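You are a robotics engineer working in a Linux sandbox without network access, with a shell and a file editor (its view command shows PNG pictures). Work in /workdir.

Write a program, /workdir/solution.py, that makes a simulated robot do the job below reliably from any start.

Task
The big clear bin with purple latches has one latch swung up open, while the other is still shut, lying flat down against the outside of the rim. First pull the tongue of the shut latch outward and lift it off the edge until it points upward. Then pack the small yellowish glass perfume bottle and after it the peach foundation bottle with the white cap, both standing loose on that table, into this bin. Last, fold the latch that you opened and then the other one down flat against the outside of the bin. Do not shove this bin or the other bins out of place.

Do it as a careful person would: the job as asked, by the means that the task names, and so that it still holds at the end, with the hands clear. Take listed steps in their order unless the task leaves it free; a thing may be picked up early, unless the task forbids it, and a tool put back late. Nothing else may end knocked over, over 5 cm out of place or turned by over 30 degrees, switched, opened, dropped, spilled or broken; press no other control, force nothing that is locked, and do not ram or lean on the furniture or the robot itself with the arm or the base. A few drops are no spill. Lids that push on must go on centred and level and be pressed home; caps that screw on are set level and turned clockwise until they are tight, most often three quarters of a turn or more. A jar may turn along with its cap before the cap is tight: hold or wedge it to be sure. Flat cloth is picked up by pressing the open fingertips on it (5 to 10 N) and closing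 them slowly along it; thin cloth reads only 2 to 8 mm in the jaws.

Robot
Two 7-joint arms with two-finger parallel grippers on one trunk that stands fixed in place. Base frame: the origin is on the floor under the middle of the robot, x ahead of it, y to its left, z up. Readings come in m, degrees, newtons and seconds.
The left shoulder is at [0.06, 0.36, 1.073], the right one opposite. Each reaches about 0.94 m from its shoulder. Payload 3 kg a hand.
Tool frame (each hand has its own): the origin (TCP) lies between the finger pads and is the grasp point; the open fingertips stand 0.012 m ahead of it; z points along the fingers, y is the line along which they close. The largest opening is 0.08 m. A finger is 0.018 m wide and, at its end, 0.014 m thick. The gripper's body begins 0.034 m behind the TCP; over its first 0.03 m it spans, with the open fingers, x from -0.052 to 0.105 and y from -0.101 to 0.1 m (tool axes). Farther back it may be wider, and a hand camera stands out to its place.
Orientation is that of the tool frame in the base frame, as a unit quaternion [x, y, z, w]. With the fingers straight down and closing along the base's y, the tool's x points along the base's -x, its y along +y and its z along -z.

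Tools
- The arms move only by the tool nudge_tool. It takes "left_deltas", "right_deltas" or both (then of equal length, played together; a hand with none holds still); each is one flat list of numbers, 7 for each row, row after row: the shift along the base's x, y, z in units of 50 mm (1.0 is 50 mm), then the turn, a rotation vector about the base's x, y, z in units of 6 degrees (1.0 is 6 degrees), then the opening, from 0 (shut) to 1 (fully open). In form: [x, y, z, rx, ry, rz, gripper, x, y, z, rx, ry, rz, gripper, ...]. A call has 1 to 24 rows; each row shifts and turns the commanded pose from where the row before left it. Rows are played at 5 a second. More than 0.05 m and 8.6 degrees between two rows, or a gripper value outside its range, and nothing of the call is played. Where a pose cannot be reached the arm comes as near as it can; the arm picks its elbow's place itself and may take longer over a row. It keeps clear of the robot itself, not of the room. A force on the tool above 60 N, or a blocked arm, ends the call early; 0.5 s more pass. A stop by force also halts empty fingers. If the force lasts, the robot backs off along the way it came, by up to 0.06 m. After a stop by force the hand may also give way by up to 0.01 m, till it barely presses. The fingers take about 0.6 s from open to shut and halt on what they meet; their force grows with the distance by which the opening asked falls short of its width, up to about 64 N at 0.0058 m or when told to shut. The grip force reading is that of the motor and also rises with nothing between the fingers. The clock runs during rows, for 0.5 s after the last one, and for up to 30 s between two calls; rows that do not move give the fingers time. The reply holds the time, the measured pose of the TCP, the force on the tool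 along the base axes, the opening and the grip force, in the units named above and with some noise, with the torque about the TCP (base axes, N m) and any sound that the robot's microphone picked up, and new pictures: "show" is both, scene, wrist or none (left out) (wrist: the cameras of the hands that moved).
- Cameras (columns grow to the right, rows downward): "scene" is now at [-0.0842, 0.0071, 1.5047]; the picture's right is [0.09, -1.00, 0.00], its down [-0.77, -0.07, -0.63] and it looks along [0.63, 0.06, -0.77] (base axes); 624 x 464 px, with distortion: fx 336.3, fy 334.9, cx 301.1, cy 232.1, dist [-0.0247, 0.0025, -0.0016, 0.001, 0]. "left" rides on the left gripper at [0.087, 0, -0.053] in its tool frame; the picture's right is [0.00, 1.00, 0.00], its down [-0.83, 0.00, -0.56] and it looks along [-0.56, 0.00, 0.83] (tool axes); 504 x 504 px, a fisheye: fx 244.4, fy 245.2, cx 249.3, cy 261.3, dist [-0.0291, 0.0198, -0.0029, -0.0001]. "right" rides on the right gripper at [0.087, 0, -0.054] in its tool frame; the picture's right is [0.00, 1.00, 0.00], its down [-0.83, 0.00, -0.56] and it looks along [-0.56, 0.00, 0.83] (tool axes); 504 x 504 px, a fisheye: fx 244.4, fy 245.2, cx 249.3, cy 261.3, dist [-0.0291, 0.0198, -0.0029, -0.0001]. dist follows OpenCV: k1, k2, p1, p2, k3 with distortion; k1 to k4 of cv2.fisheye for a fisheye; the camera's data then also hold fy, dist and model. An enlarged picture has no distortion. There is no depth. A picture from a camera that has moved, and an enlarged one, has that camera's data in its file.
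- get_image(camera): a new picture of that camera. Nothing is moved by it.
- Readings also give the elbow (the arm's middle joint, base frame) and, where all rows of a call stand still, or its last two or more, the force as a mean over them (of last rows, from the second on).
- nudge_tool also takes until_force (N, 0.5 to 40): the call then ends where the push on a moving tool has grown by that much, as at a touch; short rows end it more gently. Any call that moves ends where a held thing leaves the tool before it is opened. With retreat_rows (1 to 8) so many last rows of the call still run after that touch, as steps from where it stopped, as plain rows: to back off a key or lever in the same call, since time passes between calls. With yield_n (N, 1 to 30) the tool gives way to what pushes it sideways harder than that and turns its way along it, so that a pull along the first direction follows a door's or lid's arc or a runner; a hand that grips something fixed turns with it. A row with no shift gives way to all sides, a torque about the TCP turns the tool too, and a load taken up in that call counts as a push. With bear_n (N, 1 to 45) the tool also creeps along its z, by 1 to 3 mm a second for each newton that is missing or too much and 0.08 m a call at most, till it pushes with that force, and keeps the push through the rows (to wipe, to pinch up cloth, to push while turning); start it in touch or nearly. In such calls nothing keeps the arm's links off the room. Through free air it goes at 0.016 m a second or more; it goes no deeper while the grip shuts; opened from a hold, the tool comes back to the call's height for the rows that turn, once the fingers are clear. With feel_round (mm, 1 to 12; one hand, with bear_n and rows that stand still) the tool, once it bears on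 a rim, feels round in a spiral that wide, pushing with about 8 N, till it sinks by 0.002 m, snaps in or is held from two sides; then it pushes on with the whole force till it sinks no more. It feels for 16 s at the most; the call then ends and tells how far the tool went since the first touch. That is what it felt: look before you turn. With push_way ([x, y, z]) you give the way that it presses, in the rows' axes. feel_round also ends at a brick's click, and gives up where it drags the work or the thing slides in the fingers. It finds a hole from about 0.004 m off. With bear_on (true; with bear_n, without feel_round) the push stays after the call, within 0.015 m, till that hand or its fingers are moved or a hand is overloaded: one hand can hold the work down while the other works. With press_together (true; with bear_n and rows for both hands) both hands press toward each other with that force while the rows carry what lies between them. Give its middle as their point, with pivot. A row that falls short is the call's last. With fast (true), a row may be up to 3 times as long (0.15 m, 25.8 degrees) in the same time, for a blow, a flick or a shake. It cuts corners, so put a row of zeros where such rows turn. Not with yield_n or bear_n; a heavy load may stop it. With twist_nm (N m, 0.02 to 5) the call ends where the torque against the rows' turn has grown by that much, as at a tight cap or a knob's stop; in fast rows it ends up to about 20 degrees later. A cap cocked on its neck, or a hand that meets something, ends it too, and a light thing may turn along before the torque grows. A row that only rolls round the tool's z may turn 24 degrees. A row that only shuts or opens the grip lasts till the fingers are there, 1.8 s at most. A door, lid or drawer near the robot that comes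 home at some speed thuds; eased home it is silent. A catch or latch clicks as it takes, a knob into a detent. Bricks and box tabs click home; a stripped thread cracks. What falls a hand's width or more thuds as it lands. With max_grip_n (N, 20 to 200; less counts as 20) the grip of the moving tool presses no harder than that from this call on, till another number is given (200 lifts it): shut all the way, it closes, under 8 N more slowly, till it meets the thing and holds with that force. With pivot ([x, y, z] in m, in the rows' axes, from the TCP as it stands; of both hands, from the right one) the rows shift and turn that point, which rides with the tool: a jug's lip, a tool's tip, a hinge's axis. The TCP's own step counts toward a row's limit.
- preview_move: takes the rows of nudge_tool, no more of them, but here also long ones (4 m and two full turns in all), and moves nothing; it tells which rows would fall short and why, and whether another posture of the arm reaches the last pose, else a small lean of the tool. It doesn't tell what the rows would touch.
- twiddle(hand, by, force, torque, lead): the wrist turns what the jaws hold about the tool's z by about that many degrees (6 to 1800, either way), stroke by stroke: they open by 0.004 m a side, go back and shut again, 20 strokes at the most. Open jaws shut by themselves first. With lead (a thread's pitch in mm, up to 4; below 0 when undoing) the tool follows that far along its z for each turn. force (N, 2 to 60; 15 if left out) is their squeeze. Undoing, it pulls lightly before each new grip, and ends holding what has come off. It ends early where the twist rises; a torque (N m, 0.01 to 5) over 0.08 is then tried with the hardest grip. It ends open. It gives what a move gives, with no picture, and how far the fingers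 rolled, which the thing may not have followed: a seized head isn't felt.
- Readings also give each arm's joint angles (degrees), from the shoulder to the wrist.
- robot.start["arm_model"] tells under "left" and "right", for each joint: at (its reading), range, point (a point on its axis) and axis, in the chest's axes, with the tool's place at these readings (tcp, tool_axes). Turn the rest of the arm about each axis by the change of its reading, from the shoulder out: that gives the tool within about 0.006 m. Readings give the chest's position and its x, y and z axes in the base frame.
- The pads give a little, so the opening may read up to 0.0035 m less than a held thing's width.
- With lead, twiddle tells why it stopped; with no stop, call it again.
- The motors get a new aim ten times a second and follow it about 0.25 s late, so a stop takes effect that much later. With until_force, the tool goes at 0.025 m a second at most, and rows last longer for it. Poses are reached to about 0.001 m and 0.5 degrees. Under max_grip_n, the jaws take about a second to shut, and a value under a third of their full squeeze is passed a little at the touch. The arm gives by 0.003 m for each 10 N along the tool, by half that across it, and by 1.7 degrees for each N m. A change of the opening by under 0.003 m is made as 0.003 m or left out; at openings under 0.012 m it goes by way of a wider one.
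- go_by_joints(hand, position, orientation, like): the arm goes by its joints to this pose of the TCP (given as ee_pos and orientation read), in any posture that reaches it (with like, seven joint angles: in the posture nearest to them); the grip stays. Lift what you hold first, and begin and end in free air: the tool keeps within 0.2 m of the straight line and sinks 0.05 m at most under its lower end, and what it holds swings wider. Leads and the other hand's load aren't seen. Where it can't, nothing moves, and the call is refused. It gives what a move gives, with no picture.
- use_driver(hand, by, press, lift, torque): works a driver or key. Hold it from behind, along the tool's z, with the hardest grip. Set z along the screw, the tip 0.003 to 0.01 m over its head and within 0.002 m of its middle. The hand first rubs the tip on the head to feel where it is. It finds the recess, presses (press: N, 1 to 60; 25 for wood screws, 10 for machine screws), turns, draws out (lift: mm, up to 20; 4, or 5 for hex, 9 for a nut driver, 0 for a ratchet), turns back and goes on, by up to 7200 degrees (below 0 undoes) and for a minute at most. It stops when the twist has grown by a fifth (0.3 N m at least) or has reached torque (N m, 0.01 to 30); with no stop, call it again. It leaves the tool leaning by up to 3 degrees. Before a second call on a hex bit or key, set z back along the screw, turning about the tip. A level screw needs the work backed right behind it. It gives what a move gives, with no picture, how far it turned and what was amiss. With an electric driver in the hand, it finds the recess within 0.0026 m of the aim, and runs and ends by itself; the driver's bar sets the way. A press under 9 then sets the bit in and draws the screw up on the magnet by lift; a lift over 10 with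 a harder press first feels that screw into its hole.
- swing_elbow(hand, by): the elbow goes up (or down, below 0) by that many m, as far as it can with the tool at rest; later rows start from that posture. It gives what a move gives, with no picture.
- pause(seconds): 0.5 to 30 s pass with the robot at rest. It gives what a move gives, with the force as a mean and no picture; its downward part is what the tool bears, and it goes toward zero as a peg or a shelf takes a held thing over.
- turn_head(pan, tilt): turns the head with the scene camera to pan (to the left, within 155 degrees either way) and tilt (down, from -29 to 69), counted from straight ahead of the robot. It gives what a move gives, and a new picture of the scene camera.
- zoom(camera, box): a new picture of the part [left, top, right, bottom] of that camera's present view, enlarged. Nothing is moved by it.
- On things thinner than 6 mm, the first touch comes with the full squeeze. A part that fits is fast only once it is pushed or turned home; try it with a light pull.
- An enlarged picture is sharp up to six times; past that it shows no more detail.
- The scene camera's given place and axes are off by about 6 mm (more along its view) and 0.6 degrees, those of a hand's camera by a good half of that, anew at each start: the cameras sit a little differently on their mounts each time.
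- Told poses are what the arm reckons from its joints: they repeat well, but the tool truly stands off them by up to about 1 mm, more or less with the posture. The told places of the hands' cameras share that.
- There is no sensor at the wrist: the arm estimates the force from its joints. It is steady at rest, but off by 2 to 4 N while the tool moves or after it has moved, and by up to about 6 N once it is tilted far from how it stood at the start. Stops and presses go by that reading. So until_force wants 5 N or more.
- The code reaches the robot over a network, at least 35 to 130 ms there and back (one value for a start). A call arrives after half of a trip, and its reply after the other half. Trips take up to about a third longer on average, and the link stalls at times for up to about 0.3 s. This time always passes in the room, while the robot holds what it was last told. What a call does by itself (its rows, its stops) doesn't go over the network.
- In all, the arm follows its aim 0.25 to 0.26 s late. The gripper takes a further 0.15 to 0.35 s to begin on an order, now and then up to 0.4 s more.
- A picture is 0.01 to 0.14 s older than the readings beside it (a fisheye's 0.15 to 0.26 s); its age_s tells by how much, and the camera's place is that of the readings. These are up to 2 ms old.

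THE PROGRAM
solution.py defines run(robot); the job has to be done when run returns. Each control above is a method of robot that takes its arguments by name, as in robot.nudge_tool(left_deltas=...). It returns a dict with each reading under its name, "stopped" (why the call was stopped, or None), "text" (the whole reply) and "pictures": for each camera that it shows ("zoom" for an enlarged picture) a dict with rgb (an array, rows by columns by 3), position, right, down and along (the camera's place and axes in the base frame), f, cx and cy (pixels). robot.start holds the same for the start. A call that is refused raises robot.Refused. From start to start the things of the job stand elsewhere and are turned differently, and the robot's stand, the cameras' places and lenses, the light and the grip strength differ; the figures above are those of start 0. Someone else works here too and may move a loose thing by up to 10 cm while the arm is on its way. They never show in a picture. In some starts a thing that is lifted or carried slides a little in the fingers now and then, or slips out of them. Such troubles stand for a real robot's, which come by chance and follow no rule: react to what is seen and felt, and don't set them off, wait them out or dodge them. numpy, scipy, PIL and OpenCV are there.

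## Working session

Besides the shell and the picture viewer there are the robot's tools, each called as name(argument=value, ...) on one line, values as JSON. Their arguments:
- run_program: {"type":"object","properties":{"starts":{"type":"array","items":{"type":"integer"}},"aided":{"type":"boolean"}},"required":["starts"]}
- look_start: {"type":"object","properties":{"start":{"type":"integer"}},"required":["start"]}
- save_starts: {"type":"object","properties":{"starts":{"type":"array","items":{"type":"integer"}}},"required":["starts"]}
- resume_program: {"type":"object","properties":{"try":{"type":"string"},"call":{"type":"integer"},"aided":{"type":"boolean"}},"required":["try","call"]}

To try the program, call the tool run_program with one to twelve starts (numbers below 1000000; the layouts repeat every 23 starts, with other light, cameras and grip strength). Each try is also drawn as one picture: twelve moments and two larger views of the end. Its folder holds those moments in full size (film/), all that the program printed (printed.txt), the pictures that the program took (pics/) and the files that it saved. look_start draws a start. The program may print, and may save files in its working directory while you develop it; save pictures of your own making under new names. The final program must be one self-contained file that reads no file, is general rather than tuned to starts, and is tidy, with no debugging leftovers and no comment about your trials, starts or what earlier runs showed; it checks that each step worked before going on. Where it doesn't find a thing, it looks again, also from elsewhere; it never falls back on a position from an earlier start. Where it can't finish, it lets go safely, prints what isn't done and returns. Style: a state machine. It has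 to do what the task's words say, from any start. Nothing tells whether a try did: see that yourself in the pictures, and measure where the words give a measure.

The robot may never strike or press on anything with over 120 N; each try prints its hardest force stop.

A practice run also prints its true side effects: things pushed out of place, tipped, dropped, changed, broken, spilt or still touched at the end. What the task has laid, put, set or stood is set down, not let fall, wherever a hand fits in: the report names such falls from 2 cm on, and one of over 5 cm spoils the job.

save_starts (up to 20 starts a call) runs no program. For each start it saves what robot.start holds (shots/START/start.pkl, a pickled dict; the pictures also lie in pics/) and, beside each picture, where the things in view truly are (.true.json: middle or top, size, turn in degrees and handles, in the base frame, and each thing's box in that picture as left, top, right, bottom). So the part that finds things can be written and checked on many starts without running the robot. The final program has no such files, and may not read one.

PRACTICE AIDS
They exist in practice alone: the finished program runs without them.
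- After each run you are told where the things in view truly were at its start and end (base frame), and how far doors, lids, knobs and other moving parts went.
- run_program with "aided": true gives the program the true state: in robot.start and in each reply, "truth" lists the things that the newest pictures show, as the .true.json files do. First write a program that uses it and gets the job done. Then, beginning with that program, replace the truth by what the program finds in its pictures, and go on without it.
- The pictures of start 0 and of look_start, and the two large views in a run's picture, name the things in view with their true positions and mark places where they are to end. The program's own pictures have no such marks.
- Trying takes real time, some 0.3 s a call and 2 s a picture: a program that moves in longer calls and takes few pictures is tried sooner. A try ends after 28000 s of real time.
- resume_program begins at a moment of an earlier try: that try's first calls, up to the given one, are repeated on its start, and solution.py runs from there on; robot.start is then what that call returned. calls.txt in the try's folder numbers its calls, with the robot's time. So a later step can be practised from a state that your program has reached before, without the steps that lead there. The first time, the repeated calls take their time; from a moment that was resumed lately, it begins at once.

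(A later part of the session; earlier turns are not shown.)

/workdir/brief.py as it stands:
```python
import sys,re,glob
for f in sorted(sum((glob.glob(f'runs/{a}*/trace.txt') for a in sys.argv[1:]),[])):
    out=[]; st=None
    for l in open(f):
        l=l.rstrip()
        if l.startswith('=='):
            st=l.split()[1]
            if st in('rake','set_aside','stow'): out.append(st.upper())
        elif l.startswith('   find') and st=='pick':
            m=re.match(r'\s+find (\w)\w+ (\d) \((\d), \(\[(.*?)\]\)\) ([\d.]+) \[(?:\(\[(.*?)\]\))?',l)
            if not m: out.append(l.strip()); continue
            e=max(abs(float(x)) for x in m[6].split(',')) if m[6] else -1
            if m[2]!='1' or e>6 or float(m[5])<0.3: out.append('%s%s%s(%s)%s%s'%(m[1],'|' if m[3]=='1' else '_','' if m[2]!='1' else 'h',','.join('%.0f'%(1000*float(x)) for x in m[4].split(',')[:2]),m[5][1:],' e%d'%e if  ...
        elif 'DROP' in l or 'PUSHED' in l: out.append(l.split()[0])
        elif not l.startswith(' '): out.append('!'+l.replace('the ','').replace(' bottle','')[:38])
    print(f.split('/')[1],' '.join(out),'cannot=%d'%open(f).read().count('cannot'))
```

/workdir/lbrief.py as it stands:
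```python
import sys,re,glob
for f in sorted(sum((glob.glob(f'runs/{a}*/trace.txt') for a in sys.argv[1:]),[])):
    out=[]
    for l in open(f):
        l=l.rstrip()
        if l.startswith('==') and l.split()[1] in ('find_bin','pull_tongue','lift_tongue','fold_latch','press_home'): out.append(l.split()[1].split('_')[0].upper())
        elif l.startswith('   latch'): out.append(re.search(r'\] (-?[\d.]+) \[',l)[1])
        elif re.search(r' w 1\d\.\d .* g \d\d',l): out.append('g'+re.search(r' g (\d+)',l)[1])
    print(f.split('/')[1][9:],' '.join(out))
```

run_program(starts=[6918,9218,9220])

```text
start 6918: the program ran to its end; ended at 473 s after 345 calls; force stops 0; side effects: none; picture: runs/042_start6918/film.png
truly, at the start (base frame, m): purple bin latch middle [0.722, 0.104, 0.914], turned to 0.0 degrees (shut 0.0, open 180.0); slim perfume bottle middle [0.836, -0.3, 0.791], turned -16.0 degrees; brow kit bin middle [0.718, 0.292, 0.836], turned 1.0 degrees; peach foundation bottle middle [0.671, -0.248, 0.805], turned 68.0 degrees; purple bin latch middle [0.713, 0.48, 0.931], turned to 180.0 degrees (shut 0.0, open 180.0); brick lipstick middle [0.78, -0.398, 0.82], turned 87.0 degrees; brick lipstick middle [0.807, -0.403, 0.835], turned 21.0 degrees
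truly, at the end (base frame, m): purple bin latch middle [0.722, 0.104, 0.914], turned to 0.0 degrees (shut 0.0, open 180.0); slim perfume bottle middle [0.745, 0.347, 0.843], turned 99.0 degrees; brow kit bin middle [0.717, 0.292, 0.836], turned 1.0 degrees; peach foundation bottle middle [0.673, 0.353, 0.857], turned 110.0 degrees; purple bin latch middle [0.713, 0.48, 0.914], turned to 0.0 degrees (shut 0.0, open 180.0)
truly, parts that move: purple bin latch turns from 0 (shut) to 180 (open) degrees: 0 at the start, 0 to 0 on the way, 0 at the end; purple bin latch turns from 0 (shut) to 180 (open) degrees: 180 at the start, 0 to 180 on the way, 0 at the end; purple bin latch turns from 0 (shut) to 180 (open) degrees: 0 at the start, 0 to 180 on the way, 0 at the end; purple bin latch turns from 0 (shut) to 180 (open) degrees: 180 at the start, 11.5 to 180 on the way, 11.5 at the end
Done.

start 9218: the program ran to its end; ended at 458 s after 319 calls; force stops 0; side effects: none; picture: runs/042_start9218/film.png
truly, at the start (base frame, m): purple bin latch middle [0.722, 0.104, 0.914], turned to 0.0 degrees (shut 0.0, open 180.0); slim perfume bottle middle [0.836, -0.3, 0.791], turned -16.0 degrees; brow kit bin middle [0.718, 0.292, 0.836], turned 1.0 degrees; peach foundation bottle middle [0.671, -0.248, 0.805], turned 68.0 degrees; purple bin latch middle [0.713, 0.48, 0.931], turned to 180.0 degrees (shut 0.0, open 180.0); cream brow kit middle [0.676, 0.356, 0.792], turned 109.0 degrees; mascara bag middle [0.667, 0.207, 0.804], turned 88.0 degrees; mascara bag middle [0.661, 0.374, 0.768], turned 92.0 degrees; cream brow kit middle [0.747, 0.347, 0.792], turned 113.0 degrees; navy brow kit middle [0.752, 0.198, 0.828], turned 109.0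 degrees; mascara bag middle [0.666, 0.209, 0.768], turned 91.0 degrees; mascara bag middle [0.773, 0.209, 0.804], turned 92.0 degrees; mascara bag middle [0.77, 0.377, 0.768], turned 92.0 degrees
truly, at the end (base frame, m): purple bin latch middle [0.722, 0.101, 0.914], turned to 0.0 degrees (shut 0.0, open 180.0); slim perfume bottle middle [0.746, 0.346, 0.843], turned 96.0 degrees; brow kit bin middle [0.717, 0.289, 0.836], turned 1.0 degrees; peach foundation bottle middle [0.673, 0.353, 0.857], turned -97.0 degrees; purple bin latch middle [0.713, 0.477, 0.914], turned to 0.0 degrees (shut 0.0, open 180.0); wand concealer bag middle [0.102, 0.804, 0.915], turned 15.0 degrees; wand concealer bag middle [0.363, 0.754, 0.84], turned 165.0 degrees; wand concealer bag middle [0.402, 0.855, 0.896], turned 0.0 degrees; wand concealer bag middle [0.097, 0.801, 0.879], turned 106.0 degrees; lip balm bag middle [0.226, 0.701, 0.793], turned -178.0 degrees; wand concealer bag middle [0.163, 0.81, 0.842], turned 14.0 degrees
truly, parts that move: purple bin latch turns from 0 (shut) to 180 (open) degrees: 0 at the start, 0 to 0 on the way, 0 at the end; purple bin latch turns from 0 (shut) to 180 (open) degrees: 180 at the start, 180 to 180 on the way, 180 at the end; purple bin latch turns from 0 (shut) to 180 (open) degrees: 0 at the start, 0 to 0 on the way, 0 at the end; purple bin latch turns from 0 (shut) to 180 (open) degrees: 180 at the start, 180 to 180 on the way, 180 at the end; purple bin latch turns from 0 (shut) to 180 (open) degrees: 0.5 at the start, 0.5 to 0.5 on the way, 0.5 at the end; purple bin latch turns from 0 (shut) to 180 (open) degrees: 180 at the start, 180 to 180 on the way, 180 at the end; purple bin latch turns from 0 (shut) to 180 (open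) degrees: 28.9 at the start, 28.9 to 124.5 on the way, 124.5 at the end; purple bin latch turns from 0 (shut) to 180 (open) degrees: 180 at the start, 180 to 180 on the way, 180 at the end
Done.

start 9220: the program ran to its end; ended at 600 s after 391 calls; force stops 1, the hardest at 68 N; side effects: none; picture: runs/042_start9220/film.png
truly, at the start (base frame, m): purple bin latch middle [0.685, -0.041, 0.913], turned to 0.0 degrees (shut 0.0, open 180.0); slim perfume bottle middle [0.779, -0.357, 0.79], turned -145.0 degrees; brow kit bin middle [0.7, 0.147, 0.835], turned -4.0 degrees; peach foundation bottle middle [0.708, -0.252, 0.804], turned 55.0 degrees; purple bin latch middle [0.715, 0.334, 0.93], turned to 180.0 degrees (shut 0.0, open 180.0); cream brow kit middle [0.665, 0.214, 0.791], turned 103.0 degrees
truly, at the end (base frame, m): purple bin latch middle [0.691, -0.039, 0.913], turned to 0.0 degrees (shut 0.0, open 180.0); slim perfume bottle middle [0.741, 0.2, 0.842], turned -97.0 degrees; brow kit bin middle [0.704, 0.148, 0.835], turned -4.0 degrees; peach foundation bottle middle [0.666, 0.216, 0.856], turned 17.0 degrees; purple bin latch middle [0.718, 0.336, 0.913], turned to 0.0 degrees (shut 0.0, open 180.0); wand concealer bag middle [0.163, 0.749, 0.878], turned 104.0 degrees; wand concealer bag middle [0.47, 0.791, 0.895], turned -2.0 degrees; wand concealer bag middle [0.427, 0.691, 0.84], turned 162.0 degrees; wand concealer bag middle [0.229, 0.755, 0.841], turned 12.0 degrees; lip balm bag middle [0.289, 0.643, 0.792], turned 180.0 degrees; wand concealer bag middle [0.443, 0.815, 0.861], turned 174.0 degrees; wand concealer bag middle [0.291, 0.717, 0.797], turned -89.0 degrees; wand concealer bag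 middle [0.33, 0.726, 0.8], turned -50.0 degrees; lip balm bag middle [0.221, 0.658, 0.794], turned -50.0 degrees; wand concealer bag middle [0.588, 0.708, 0.902], turned -25.0 degrees
truly, parts that move: purple bin latch turns from 0 (shut) to 180 (open) degrees: 0 at the start, 0 to 0.1 on the way, 0.1 at the end; purple bin latch turns from 0 (shut) to 180 (open) degrees: 180 at the start, 180 to 180 on the way, 180 at the end; purple bin latch turns from 0 (shut) to 180 (open) degrees: 26.3 at the start, 8.4 to 180 on the way, 11.7 at the end; purple bin latch turns from 0 (shut) to 180 (open) degrees: 180 at the start, 180 to 180 on the way, 180 at the end; purple bin latch turns from 0 (shut) to 180 (open) degrees: -0 at the start, -0 to -0 on the way, -0 at the end; purple bin latch turns from 0 (shut) to 180 (open) degrees: 180 at the start, 180 to 180 on the way, 180 at the end; purple bin latch turns from 0 (shut) to 180 (open) degrees: 0 at the start, 0 to 0 on the way, 0 at the end; purple bin latch turns from 0 (shut) to 180 (open) degrees: 180 at the start, 11.3 to 180 on the way, 11.3 at the end
Done.
```

```bash
cd /workdir && python3 brief.py 042; python3 lbrief.py 042; grep -n -B4 -A4 "force" runs/042_start9220/trace.txt | cut -c1-220 | tail -30; grep -A8 "^== pick" runs/042_start9218/trace.txt | head -12 | cut -c1-160
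```

```text
042_start6918 p|(836,-300).82 SET_ASIDE p|(709,-47).91 STOW f|(670,-249).80 SET_ASIDE f|(709,-48).79 STOW !Done. cannot=0
042_start9218 p|(836,-299).80 SET_ASIDE p|(709,-46).89 STOW f|(671,-247).76 STOW !Done. cannot=0
042_start9220 p|(780,-360).51 SET_ASIDE p|(666,-118).41 p|h(666,-116).18 STOW f|(704,-251).46 SET_ASIDE f|(670,-111).55 STOW !Done. cannot=0
6918 FIND 180.3 1.1 PULL -0.6 13.8 LIFT 181.4 FOLD 180.5 g16 g27 -0.1 FOLD 180.2 g18 g27 -0.5
9218 FIND 180.5 0.1 PULL 0.5 29.1 LIFT 180.7 FOLD 180.0 g19 g36 -0.9 FOLD 180.0 g18 g36 0.4
9220 FIND 180.2 -0.1 PULL -0.6 25.6 LIFT 180.4 FOLD 180.5 g18 g24 10.0 PRESS -0.6 FOLD 179.7 g19 g24 10.9 PRESS -1.3
== pick t=147
   find perf 3 (1, ([ 0.836, -0.299,  0.792])) 0.80 []
    right True [ 0.836 -0.299  0.881] to [ 0.836 -0.299  0.882] lean 0 w 47.9 [-0.2 -1.4 -2.2] tq 0.41 g 0 None 
   find perf 1 (1, ([ 0.837, -0.299,  0.792])) 0.93 []
    right True [ 0.836 -0.299  0.833] to [ 0.836 -0.299  0.832] lean 0 w 47.9 [0.  1.4 0.3] tq 0.25 g 0 None 
    right True [ 0.836 -0.299  0.833] to [ 0.836 -0.299  0.832] lean 0 w 32.0 [-0.3 -0.4 -0.7] tq 0.28 g 36 None 
== set_aside t=177
    right False [ 0.71  -0.046  0.833] to [ 0.709 -0.047  0.81 ] lean 0 w 32.0 [-0.1 -1.4 -0.2] tq 0.43 g 36 stopped in row 19 (right hand): touch; the commande
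    right False [ 0.709 -0.047  0.832] to [ 0.709 -0.047  0.81 ] lean 0 w 32.0 [-0.2 -1.6 -0.7] tq 0.43 g 36 stopped in row 3 (right hand): touch; the commanded
== pick t=197
   find perf 3 (1, ([ 0.709, -0.046,  0.792])) 0.89 []
    left True [ 0.709 -0.045  0.862] to [ 0.709 -0.046  0.862] lean 0 w 60.1 [0.6 0.8 0.3] tq 0.33 g 0 None 
```

View /workdir/runs/042_start9218/film.png

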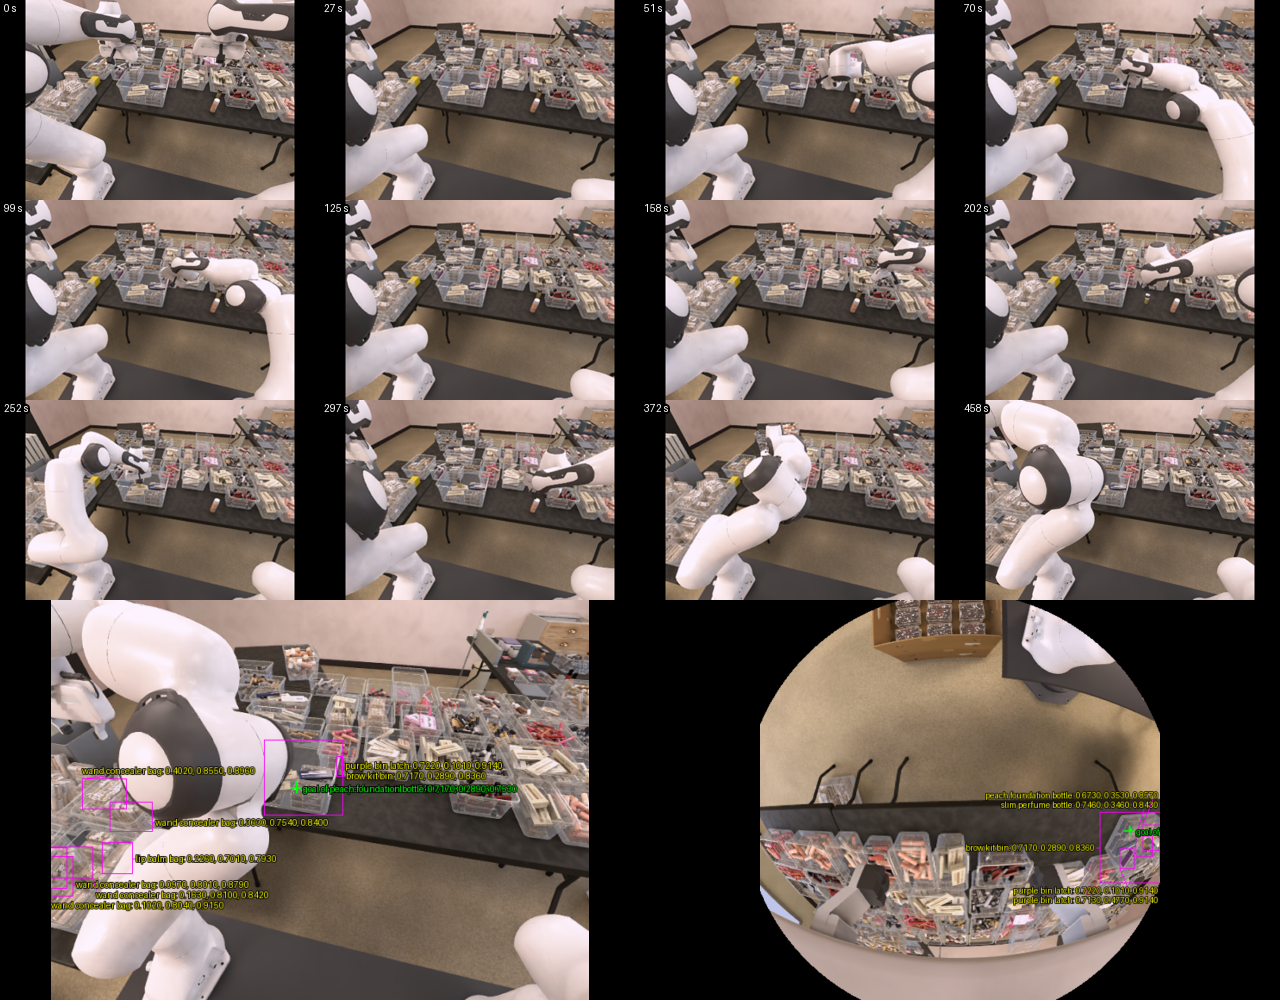

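```bash
cd /workdir && rm -rf src_v6 && cp -r src src_v6 && cat src/b_picture.py src/c_latch.py; cat src/*.py > solution.py; python3 lint.py; grep -n -i "open(\|pickle\|truth\|debug\|trial\b\|earlier\|start [0-9]" solution.py | head
```

```text
# ---------------------------------------------------------------- pictures

class Picture:
    """A picture with its camera. `mount` (shift, rotation vector) corrects the camera's told pose."""

    def __init__(self, data, mount=np.zeros(6)):
        self.rgb = data['rgb'].astype(np.float32)
        self.focal = np.array([data['f'], data.get('fy', data['f'])])
        self.centre = np.array([data['cx'], data['cy']])
        self.dist = np.asarray(data.get('dist', np.zeros(5)), float)
        self.fisheye = data.get('model') == 'fisheye'
        self.told_eye = np.asarray(data['position'], float)
        self.told_axes = unit([data['right'], data['down'], data['along']]).T
        self.eye, self.axes = self.pose(mount)

    def pose(self, mount):
        return (self.told_eye + self.told_axes @ mount[:3],
                self.told_axes @ Rotation.from_rotvec(mount[3:]).as_matrix())

    def project(self, points):
        """Pixels of points (..., 3); far outside the picture for those the lens cannot see."""
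        x, y, z = np.moveaxis((np.asarray(points) - self.eye) @ self.axes, -1, 0)
        r = np.hypot(x, y) + 1e-12
        angle, k = np.arctan2(r, z), self.dist
        if self.fisheye:
            bent = angle * np.polyval([k[3], k[2], k[1], k[0], 1], angle ** 2)
        else:
            slope = np.tan(np.minimum(angle, 1.2))
            bent = slope * np.polyval([k[4], k[1], k[0], 1], slope ** 2)
        pixels = np.stack([x, y], -1) * (bent / r)[..., None] * self.focal + self.centre
        return np.where((angle < 1.1)[..., None], pixels, -1000.0)

    def local_rays(self, pixels):
        """Directions of pixels (n, 2) in the camera's own axes."""
        matrix = np.array([[self.focal[0], 0, self.centre[0]], [0, self.focal[1], self.centre[1]], [0, 0, 1]])
        pixels = np.asarray(pixels, float).reshape(-1, 1, 2)
        if self.fisheye:
            flat = cv2.fisheye.undistortPoints(pixels, matrix, self.dist[:4])
        else:
            flat = cv2.undistortPoints(pixels, matrix, self.dist)
        return unit(np.column_stack([flat.reshape(-1, 2), np.ones(len(flat))]))

    def rays(self, pixels):
        return self.local_rays(pixels) @ self.axes.T

    def sample(self, layer, points, outside=0.0):
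        """Values of a layer of this picture where the points (..., 3) appear."""
        x, y = np.moveaxis(self.project(points), -1, 0)
        seen = (x >= 0) & (y >= 0) & (x < layer.shape[1] - 1) & (y < layer.shape[0] - 1)
        x, y = np.where(seen, x, 0), np.where(seen, y, 0)
        i, j = y.astype(int), x.astype(int)
        fy, fx = y - i, x - j
        value = ((layer[i, j] * (1 - fx) + layer[i, j + 1] * fx) * (1 - fy)
                 + (layer[i + 1, j] * (1 - fx) + layer[i + 1, j + 1] * fx) * fy)
        return np.where(seen, value, outside)

    def unobstructed(self):
        """A layer that is 1 where neither the lens's rim nor the gripper is in the picture."""
        offsets = (np.dstack(np.indices(self.rgb.shape[:2])[::-1]) - self.centre) / self.focal
        if not self.fisheye:
            return np.ones(offsets.shape[:2])
        between_fingers = np.abs(offsets[..., 0]) < 0.24
        return 1.0 * (np.linalg.norm(offsets, axis=2) < 0.95) * (offsets[..., 1] < 0.27 + 0.3 * between_fingers)

    def cast(self):
        """The typical red, green and blue of the picture, as shares of its green."""
        pixels = self.rgb[::4, ::4].reshape(-1, 3) + 6
        pixels = pixels[pixels.max(1) >= min(36, pixels.max())]
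        return np.median(pixels / pixels[:, 1:2], axis=0)

    def tints(self, restore_highlights=False):
        """Layers of log(red / green), log(blue / green) and log(green)."""
        levels = cv2.GaussianBlur(self.rgb, (0, 0), 0.7) + 6
        if restore_highlights:
            levels = (-np.log1p(-(levels / 280) ** 2.2)) ** (1 / 2.2)
        red, green, blue = cv2.split(np.log(levels))
        return np.dstack([red - green, blue - green, green])


def blobs(mask, least_area):
    """The connected parts of a mask, each as a mask of its own."""
    count, labels, stats, _ = cv2.connectedComponentsWithStats(mask.astype(np.uint8))
    return [labels == i for i in range(1, count) if stats[i, cv2.CC_STAT_AREA] >= least_area]


def centroid(mask):
    return np.array([columns.mean(), rows.mean()])


# ---------------------------------------------------------------- finding the latches

@dataclass
class Latch:
    hinge: np.ndarray    # middle of the hinge
    out: np.ndarray      # level, away from the bin
    angle: float         # 0: shut, hanging down; 180: open, pointing up

    @property
    def ahead(self):
        """Along the hinge, away from the robot."""
        along = np.cross(self.out, UP)
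        return along if along @ self.hinge > 0 else -along

    def nearer(self, by):
        """The latch, taken at a point of its hinge that is nearer to the robot."""
        return replace(self, hinge=self.hinge - by * self.ahead)

    def at(self, out, up):
        return self.hinge + out * self.out + up * UP

    def tongue(self, radius, angle=None):
        angle = np.radians(self.angle if angle is None else angle)
        return self.at(radius * np.sin(angle), -radius * np.cos(angle))

    def hand(self, dip):
        """Tool axes that point at the bin, `dip` degrees under the level, the camera along the hinge."""
        z = -np.cos(np.radians(dip)) * self.out - np.sin(np.radians(dip)) * UP
        return np.column_stack([-self.ahead, np.cross(z, -self.ahead), z])

    def view(self, dip, swing):
        """A pose that shows the latch; `swing` turns the camera to the outside of the bin."""
        axes = turn(np.cross(-self.ahead, self.out), swing) @ self.hand(dip)
        return self.hinge - 0.075 * axes[:, 2] + 0.06 * np.cos(np.radians(dip)) * UP, axes

    def finger_at(self, out, up, dip, opening=MAX_OPENING):
        """The pose that puts the end of the outer finger's pad so many mm from the hinge."""
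        axes = self.hand(dip)
        inward = axes[:, 1] * np.sign(axes[:, 1] @ (UP - self.out))
        return self.at(out * MM, up * MM) + inward * opening / 2 - FINGERTIP * axes[:, 2], axes

    def readings(self):
        """The latch, and the same outline read end for end if a latch can stand so."""
        other = Latch(self.tongue(TONGUE_LENGTH - BARREL_RADIUS), self.out, (self.angle + 270) % 360 - 90)
        return [self, other] if abs(other.angle - 90) < 110 else [self]

    def hull(self):
        a = np.linspace(0, 2 * np.pi, 12, endpoint=False)[:, None]
        ring = np.cos(a) * self.out + np.sin(a) * UP
        section = np.vstack([self.hinge + BARREL_RADIUS * ring,
                             self.tongue(TONGUE_LENGTH - TONGUE_RADIUS) + TONGUE_RADIUS * ring])
        side = LATCH_HALF_WIDTH * np.cross(self.out, UP)
        return np.vstack([section - side, section + side])


def purple_layer(picture):
    """How purple each pixel is, against the picture's overall colour cast."""
    tints, cast = picture.tints(), np.log(picture.cast())
    red, blue = tints[..., 0] - cast[0], tints[..., 1] - cast[2]
    return np.minimum(red, blue) - 0.5 * np.maximum(red - 2 * blue, 0)


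def find_latch_pair(pictures):
    """Rough places of two purple things a bin's length apart, or None."""
    eyes, rays, weights, owners = [], [], [], []
    for index, picture in enumerate(pictures):
        purple = purple_layer(picture)
        parts = [(np.sum(purple[part] - 0.1), part) for part in blobs(purple > 0.13, 10)]
        for strength, part in sorted(parts, key=lambda item: -item[0])[:8]:
            ray = picture.rays(centroid(part))[0]
            if ray[2] < -0.2:
                eyes.append(picture.eye)
                rays.append(ray)
                weights.append(min(1.0, np.sqrt(strength / 15)))
                owners.append(index)
    if len(rays) < 3:
        return None
    eyes, rays, weights, owners = map(np.array, (eyes, rays, weights, owners))
    best, pair = 1.5, None
    for z in np.arange(0.75, 1.1, 0.004):
        points = eyes + rays * ((z - eyes[:, 2]) / rays[:, 2])[:, None]
        apart = np.linalg.norm(points[:, None] - points[None], axis=2)
        votes = weights * np.exp(-(apart / 0.025) ** 2)
        middles = votes @ points / votes.sum(1)[:, None]
        support = sum(votes[:, owners == index].max(1) for index in set(owners))
        support = support * (np.linalg.norm(level(middles), axis=1) < 1.2)
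        span = np.linalg.norm(middles[:, None] - middles[None], axis=2)
        score = 2 * np.sqrt(np.outer(support, support)) * np.exp(-((span - HINGE_SPAN) / 0.03) ** 2)
        i, j = np.unravel_index(np.argmax(score), score.shape)
        if score[i, j] > best:
            best, pair = score[i, j], (middles[i], middles[j])
    return pair


def latch_outline(picture, near, least_purple):
    """Camera-frame rays around the largest purple patch that lies toward a point, or None."""
    purple = purple_layer(picture)
    patches = cv2.morphologyEx((purple > least_purple).astype(np.uint8), cv2.MORPH_OPEN, np.ones((3, 3)))
    parts = blobs(cv2.morphologyEx(patches, cv2.MORPH_CLOSE, np.ones((7, 7))), 150)
    parts = [part for part in parts if np.percentile(purple[part], 90) > 0.2
             and np.linalg.norm(np.cross(picture.rays(centroid(part))[0], near - picture.eye)) < 0.08]
    if not parts:
        return None
    part = max(parts, key=lambda p: purple[p].sum())
    red, green, blue = cv2.split(cv2.GaussianBlur(picture.rgb, (0, 0), 0.8) / picture.cast())
    chroma = (red + blue) / 2 - green
    chroma *= cv2.dilate(part.astype(np.uint8), np.ones((3, 3))) / np.median(chroma[part])
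    fine = cv2.resize(chroma, None, fx=3, fy=3) > 0.5
    fine = cv2.morphologyEx(fine.astype(np.uint8), cv2.MORPH_OPEN, np.ones((5, 5)))
    if not fine.any():
        return None
    return picture.local_rays((cv2.convexHull(cv2.findNonZero(fine)) - 1) / 3)


def fit_latch(sightings, guess, height_doubt, mount, calibrate):
    """Fit the latch's hull to its outlines in some pictures; with `calibrate` the camera's mount too.

    Outline and hull are compared by how far they extend in each of many directions.
    Returns the latch, the mount and each picture's typical misfit in pixels.
    """
    a = np.linspace(0, 2 * np.pi, 24, endpoint=False)
    views = []
    for picture, rays in sightings:
        along = unit(rays.mean(0))
        first = np.linalg.svd(rays - rays @ along[:, None] * along)[2][0]
        fan = np.outer(first, np.cos(a)) + np.outer(np.cross(along, first), np.sin(a))
        views.append((picture, along, fan, (rays @ fan / (rays @ along)[:, None]).max(0)))

    def unpack(x):
        latch = Latch(guess.hinge + x[:3] * MM, heading(bearing(guess.out) + x[3]), x[4])
        return latch, np.concatenate([x[6:9] * MM, np.radians(x[9:12])]) if calibrate else mount

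    def misfit(x):
        latch, trial = unpack(x)
        hull, errors = latch.hull(), []
        for picture, along, fan, extent in views:
            eye, axes = picture.pose(trial)
            rays = (hull - eye) @ axes
            errors.append(((rays @ fan / (rays @ along)[:, None]).max(0) - extent) * picture.focal[0] + x[5])
        return np.array(errors)

    def cost(x):
        return np.concatenate([*misfit(x), x[:3] / 100, [x[3] / 20, x[5]], x[6:9] / 2, x[9:12] / 0.2])

    extra = np.concatenate([mount[:3] / MM, np.degrees(mount[3:])]) if calibrate else []
    fits = [least_squares(cost, np.concatenate([[0, 0, 0, 0, angle, 0], extra]), loss='soft_l1', max_nfev=40)
            for angle in (0.0, 90.0, 180.0)]
    x = min(fits, key=lambda fit: (abs(fit.x[2]) * MM > height_doubt, fit.cost)).x
    return *unpack(x), np.abs(misfit(x)).mean(1)


def measure_latch(pictures, guess, height_doubt, mount, calibrate):
    """The latch and the camera's mount, from those pictures that agree on them.

    Glare pales the latch and pink things lie behind it, so more than one limit of purple is tried.
    """
    for least_purple in (0.12, 0.06, 0.18):
        sightings = [(picture, latch_outline(picture, guess.hinge, least_purple)) for picture in pictures]
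        sightings = [(picture, rays) for picture, rays in sightings if rays is not None]
        while len(sightings) >= (4 if calibrate else 2):
            latch, fitted, misfits = fit_latch(sightings, guess, height_doubt, mount, calibrate)
            if misfits.max() < 1.3 and abs(latch.hinge[2] - guess.hinge[2]) < height_doubt:
                return latch, fitted
            sightings.pop(int(np.argmax(misfits)))
    raise Trouble('the latch is not seen clearly')
1653 lines
328:        latch, trial = unpack(x)
331:            eye, axes = picture.pose(trial)
440:    """For each trial place of a bottle: how well a view bears it out, and how much that view can tell."""
517:        trial, score = best(np.array([(*place[:2], b) for place in picked for b in bearings]), upright)
521:            trial, score = best(np.vstack([trial + shifts + spin * UP for spin in spins]), upright)
523:            (base,), (axis,) = poses(trial[None], upright)
```

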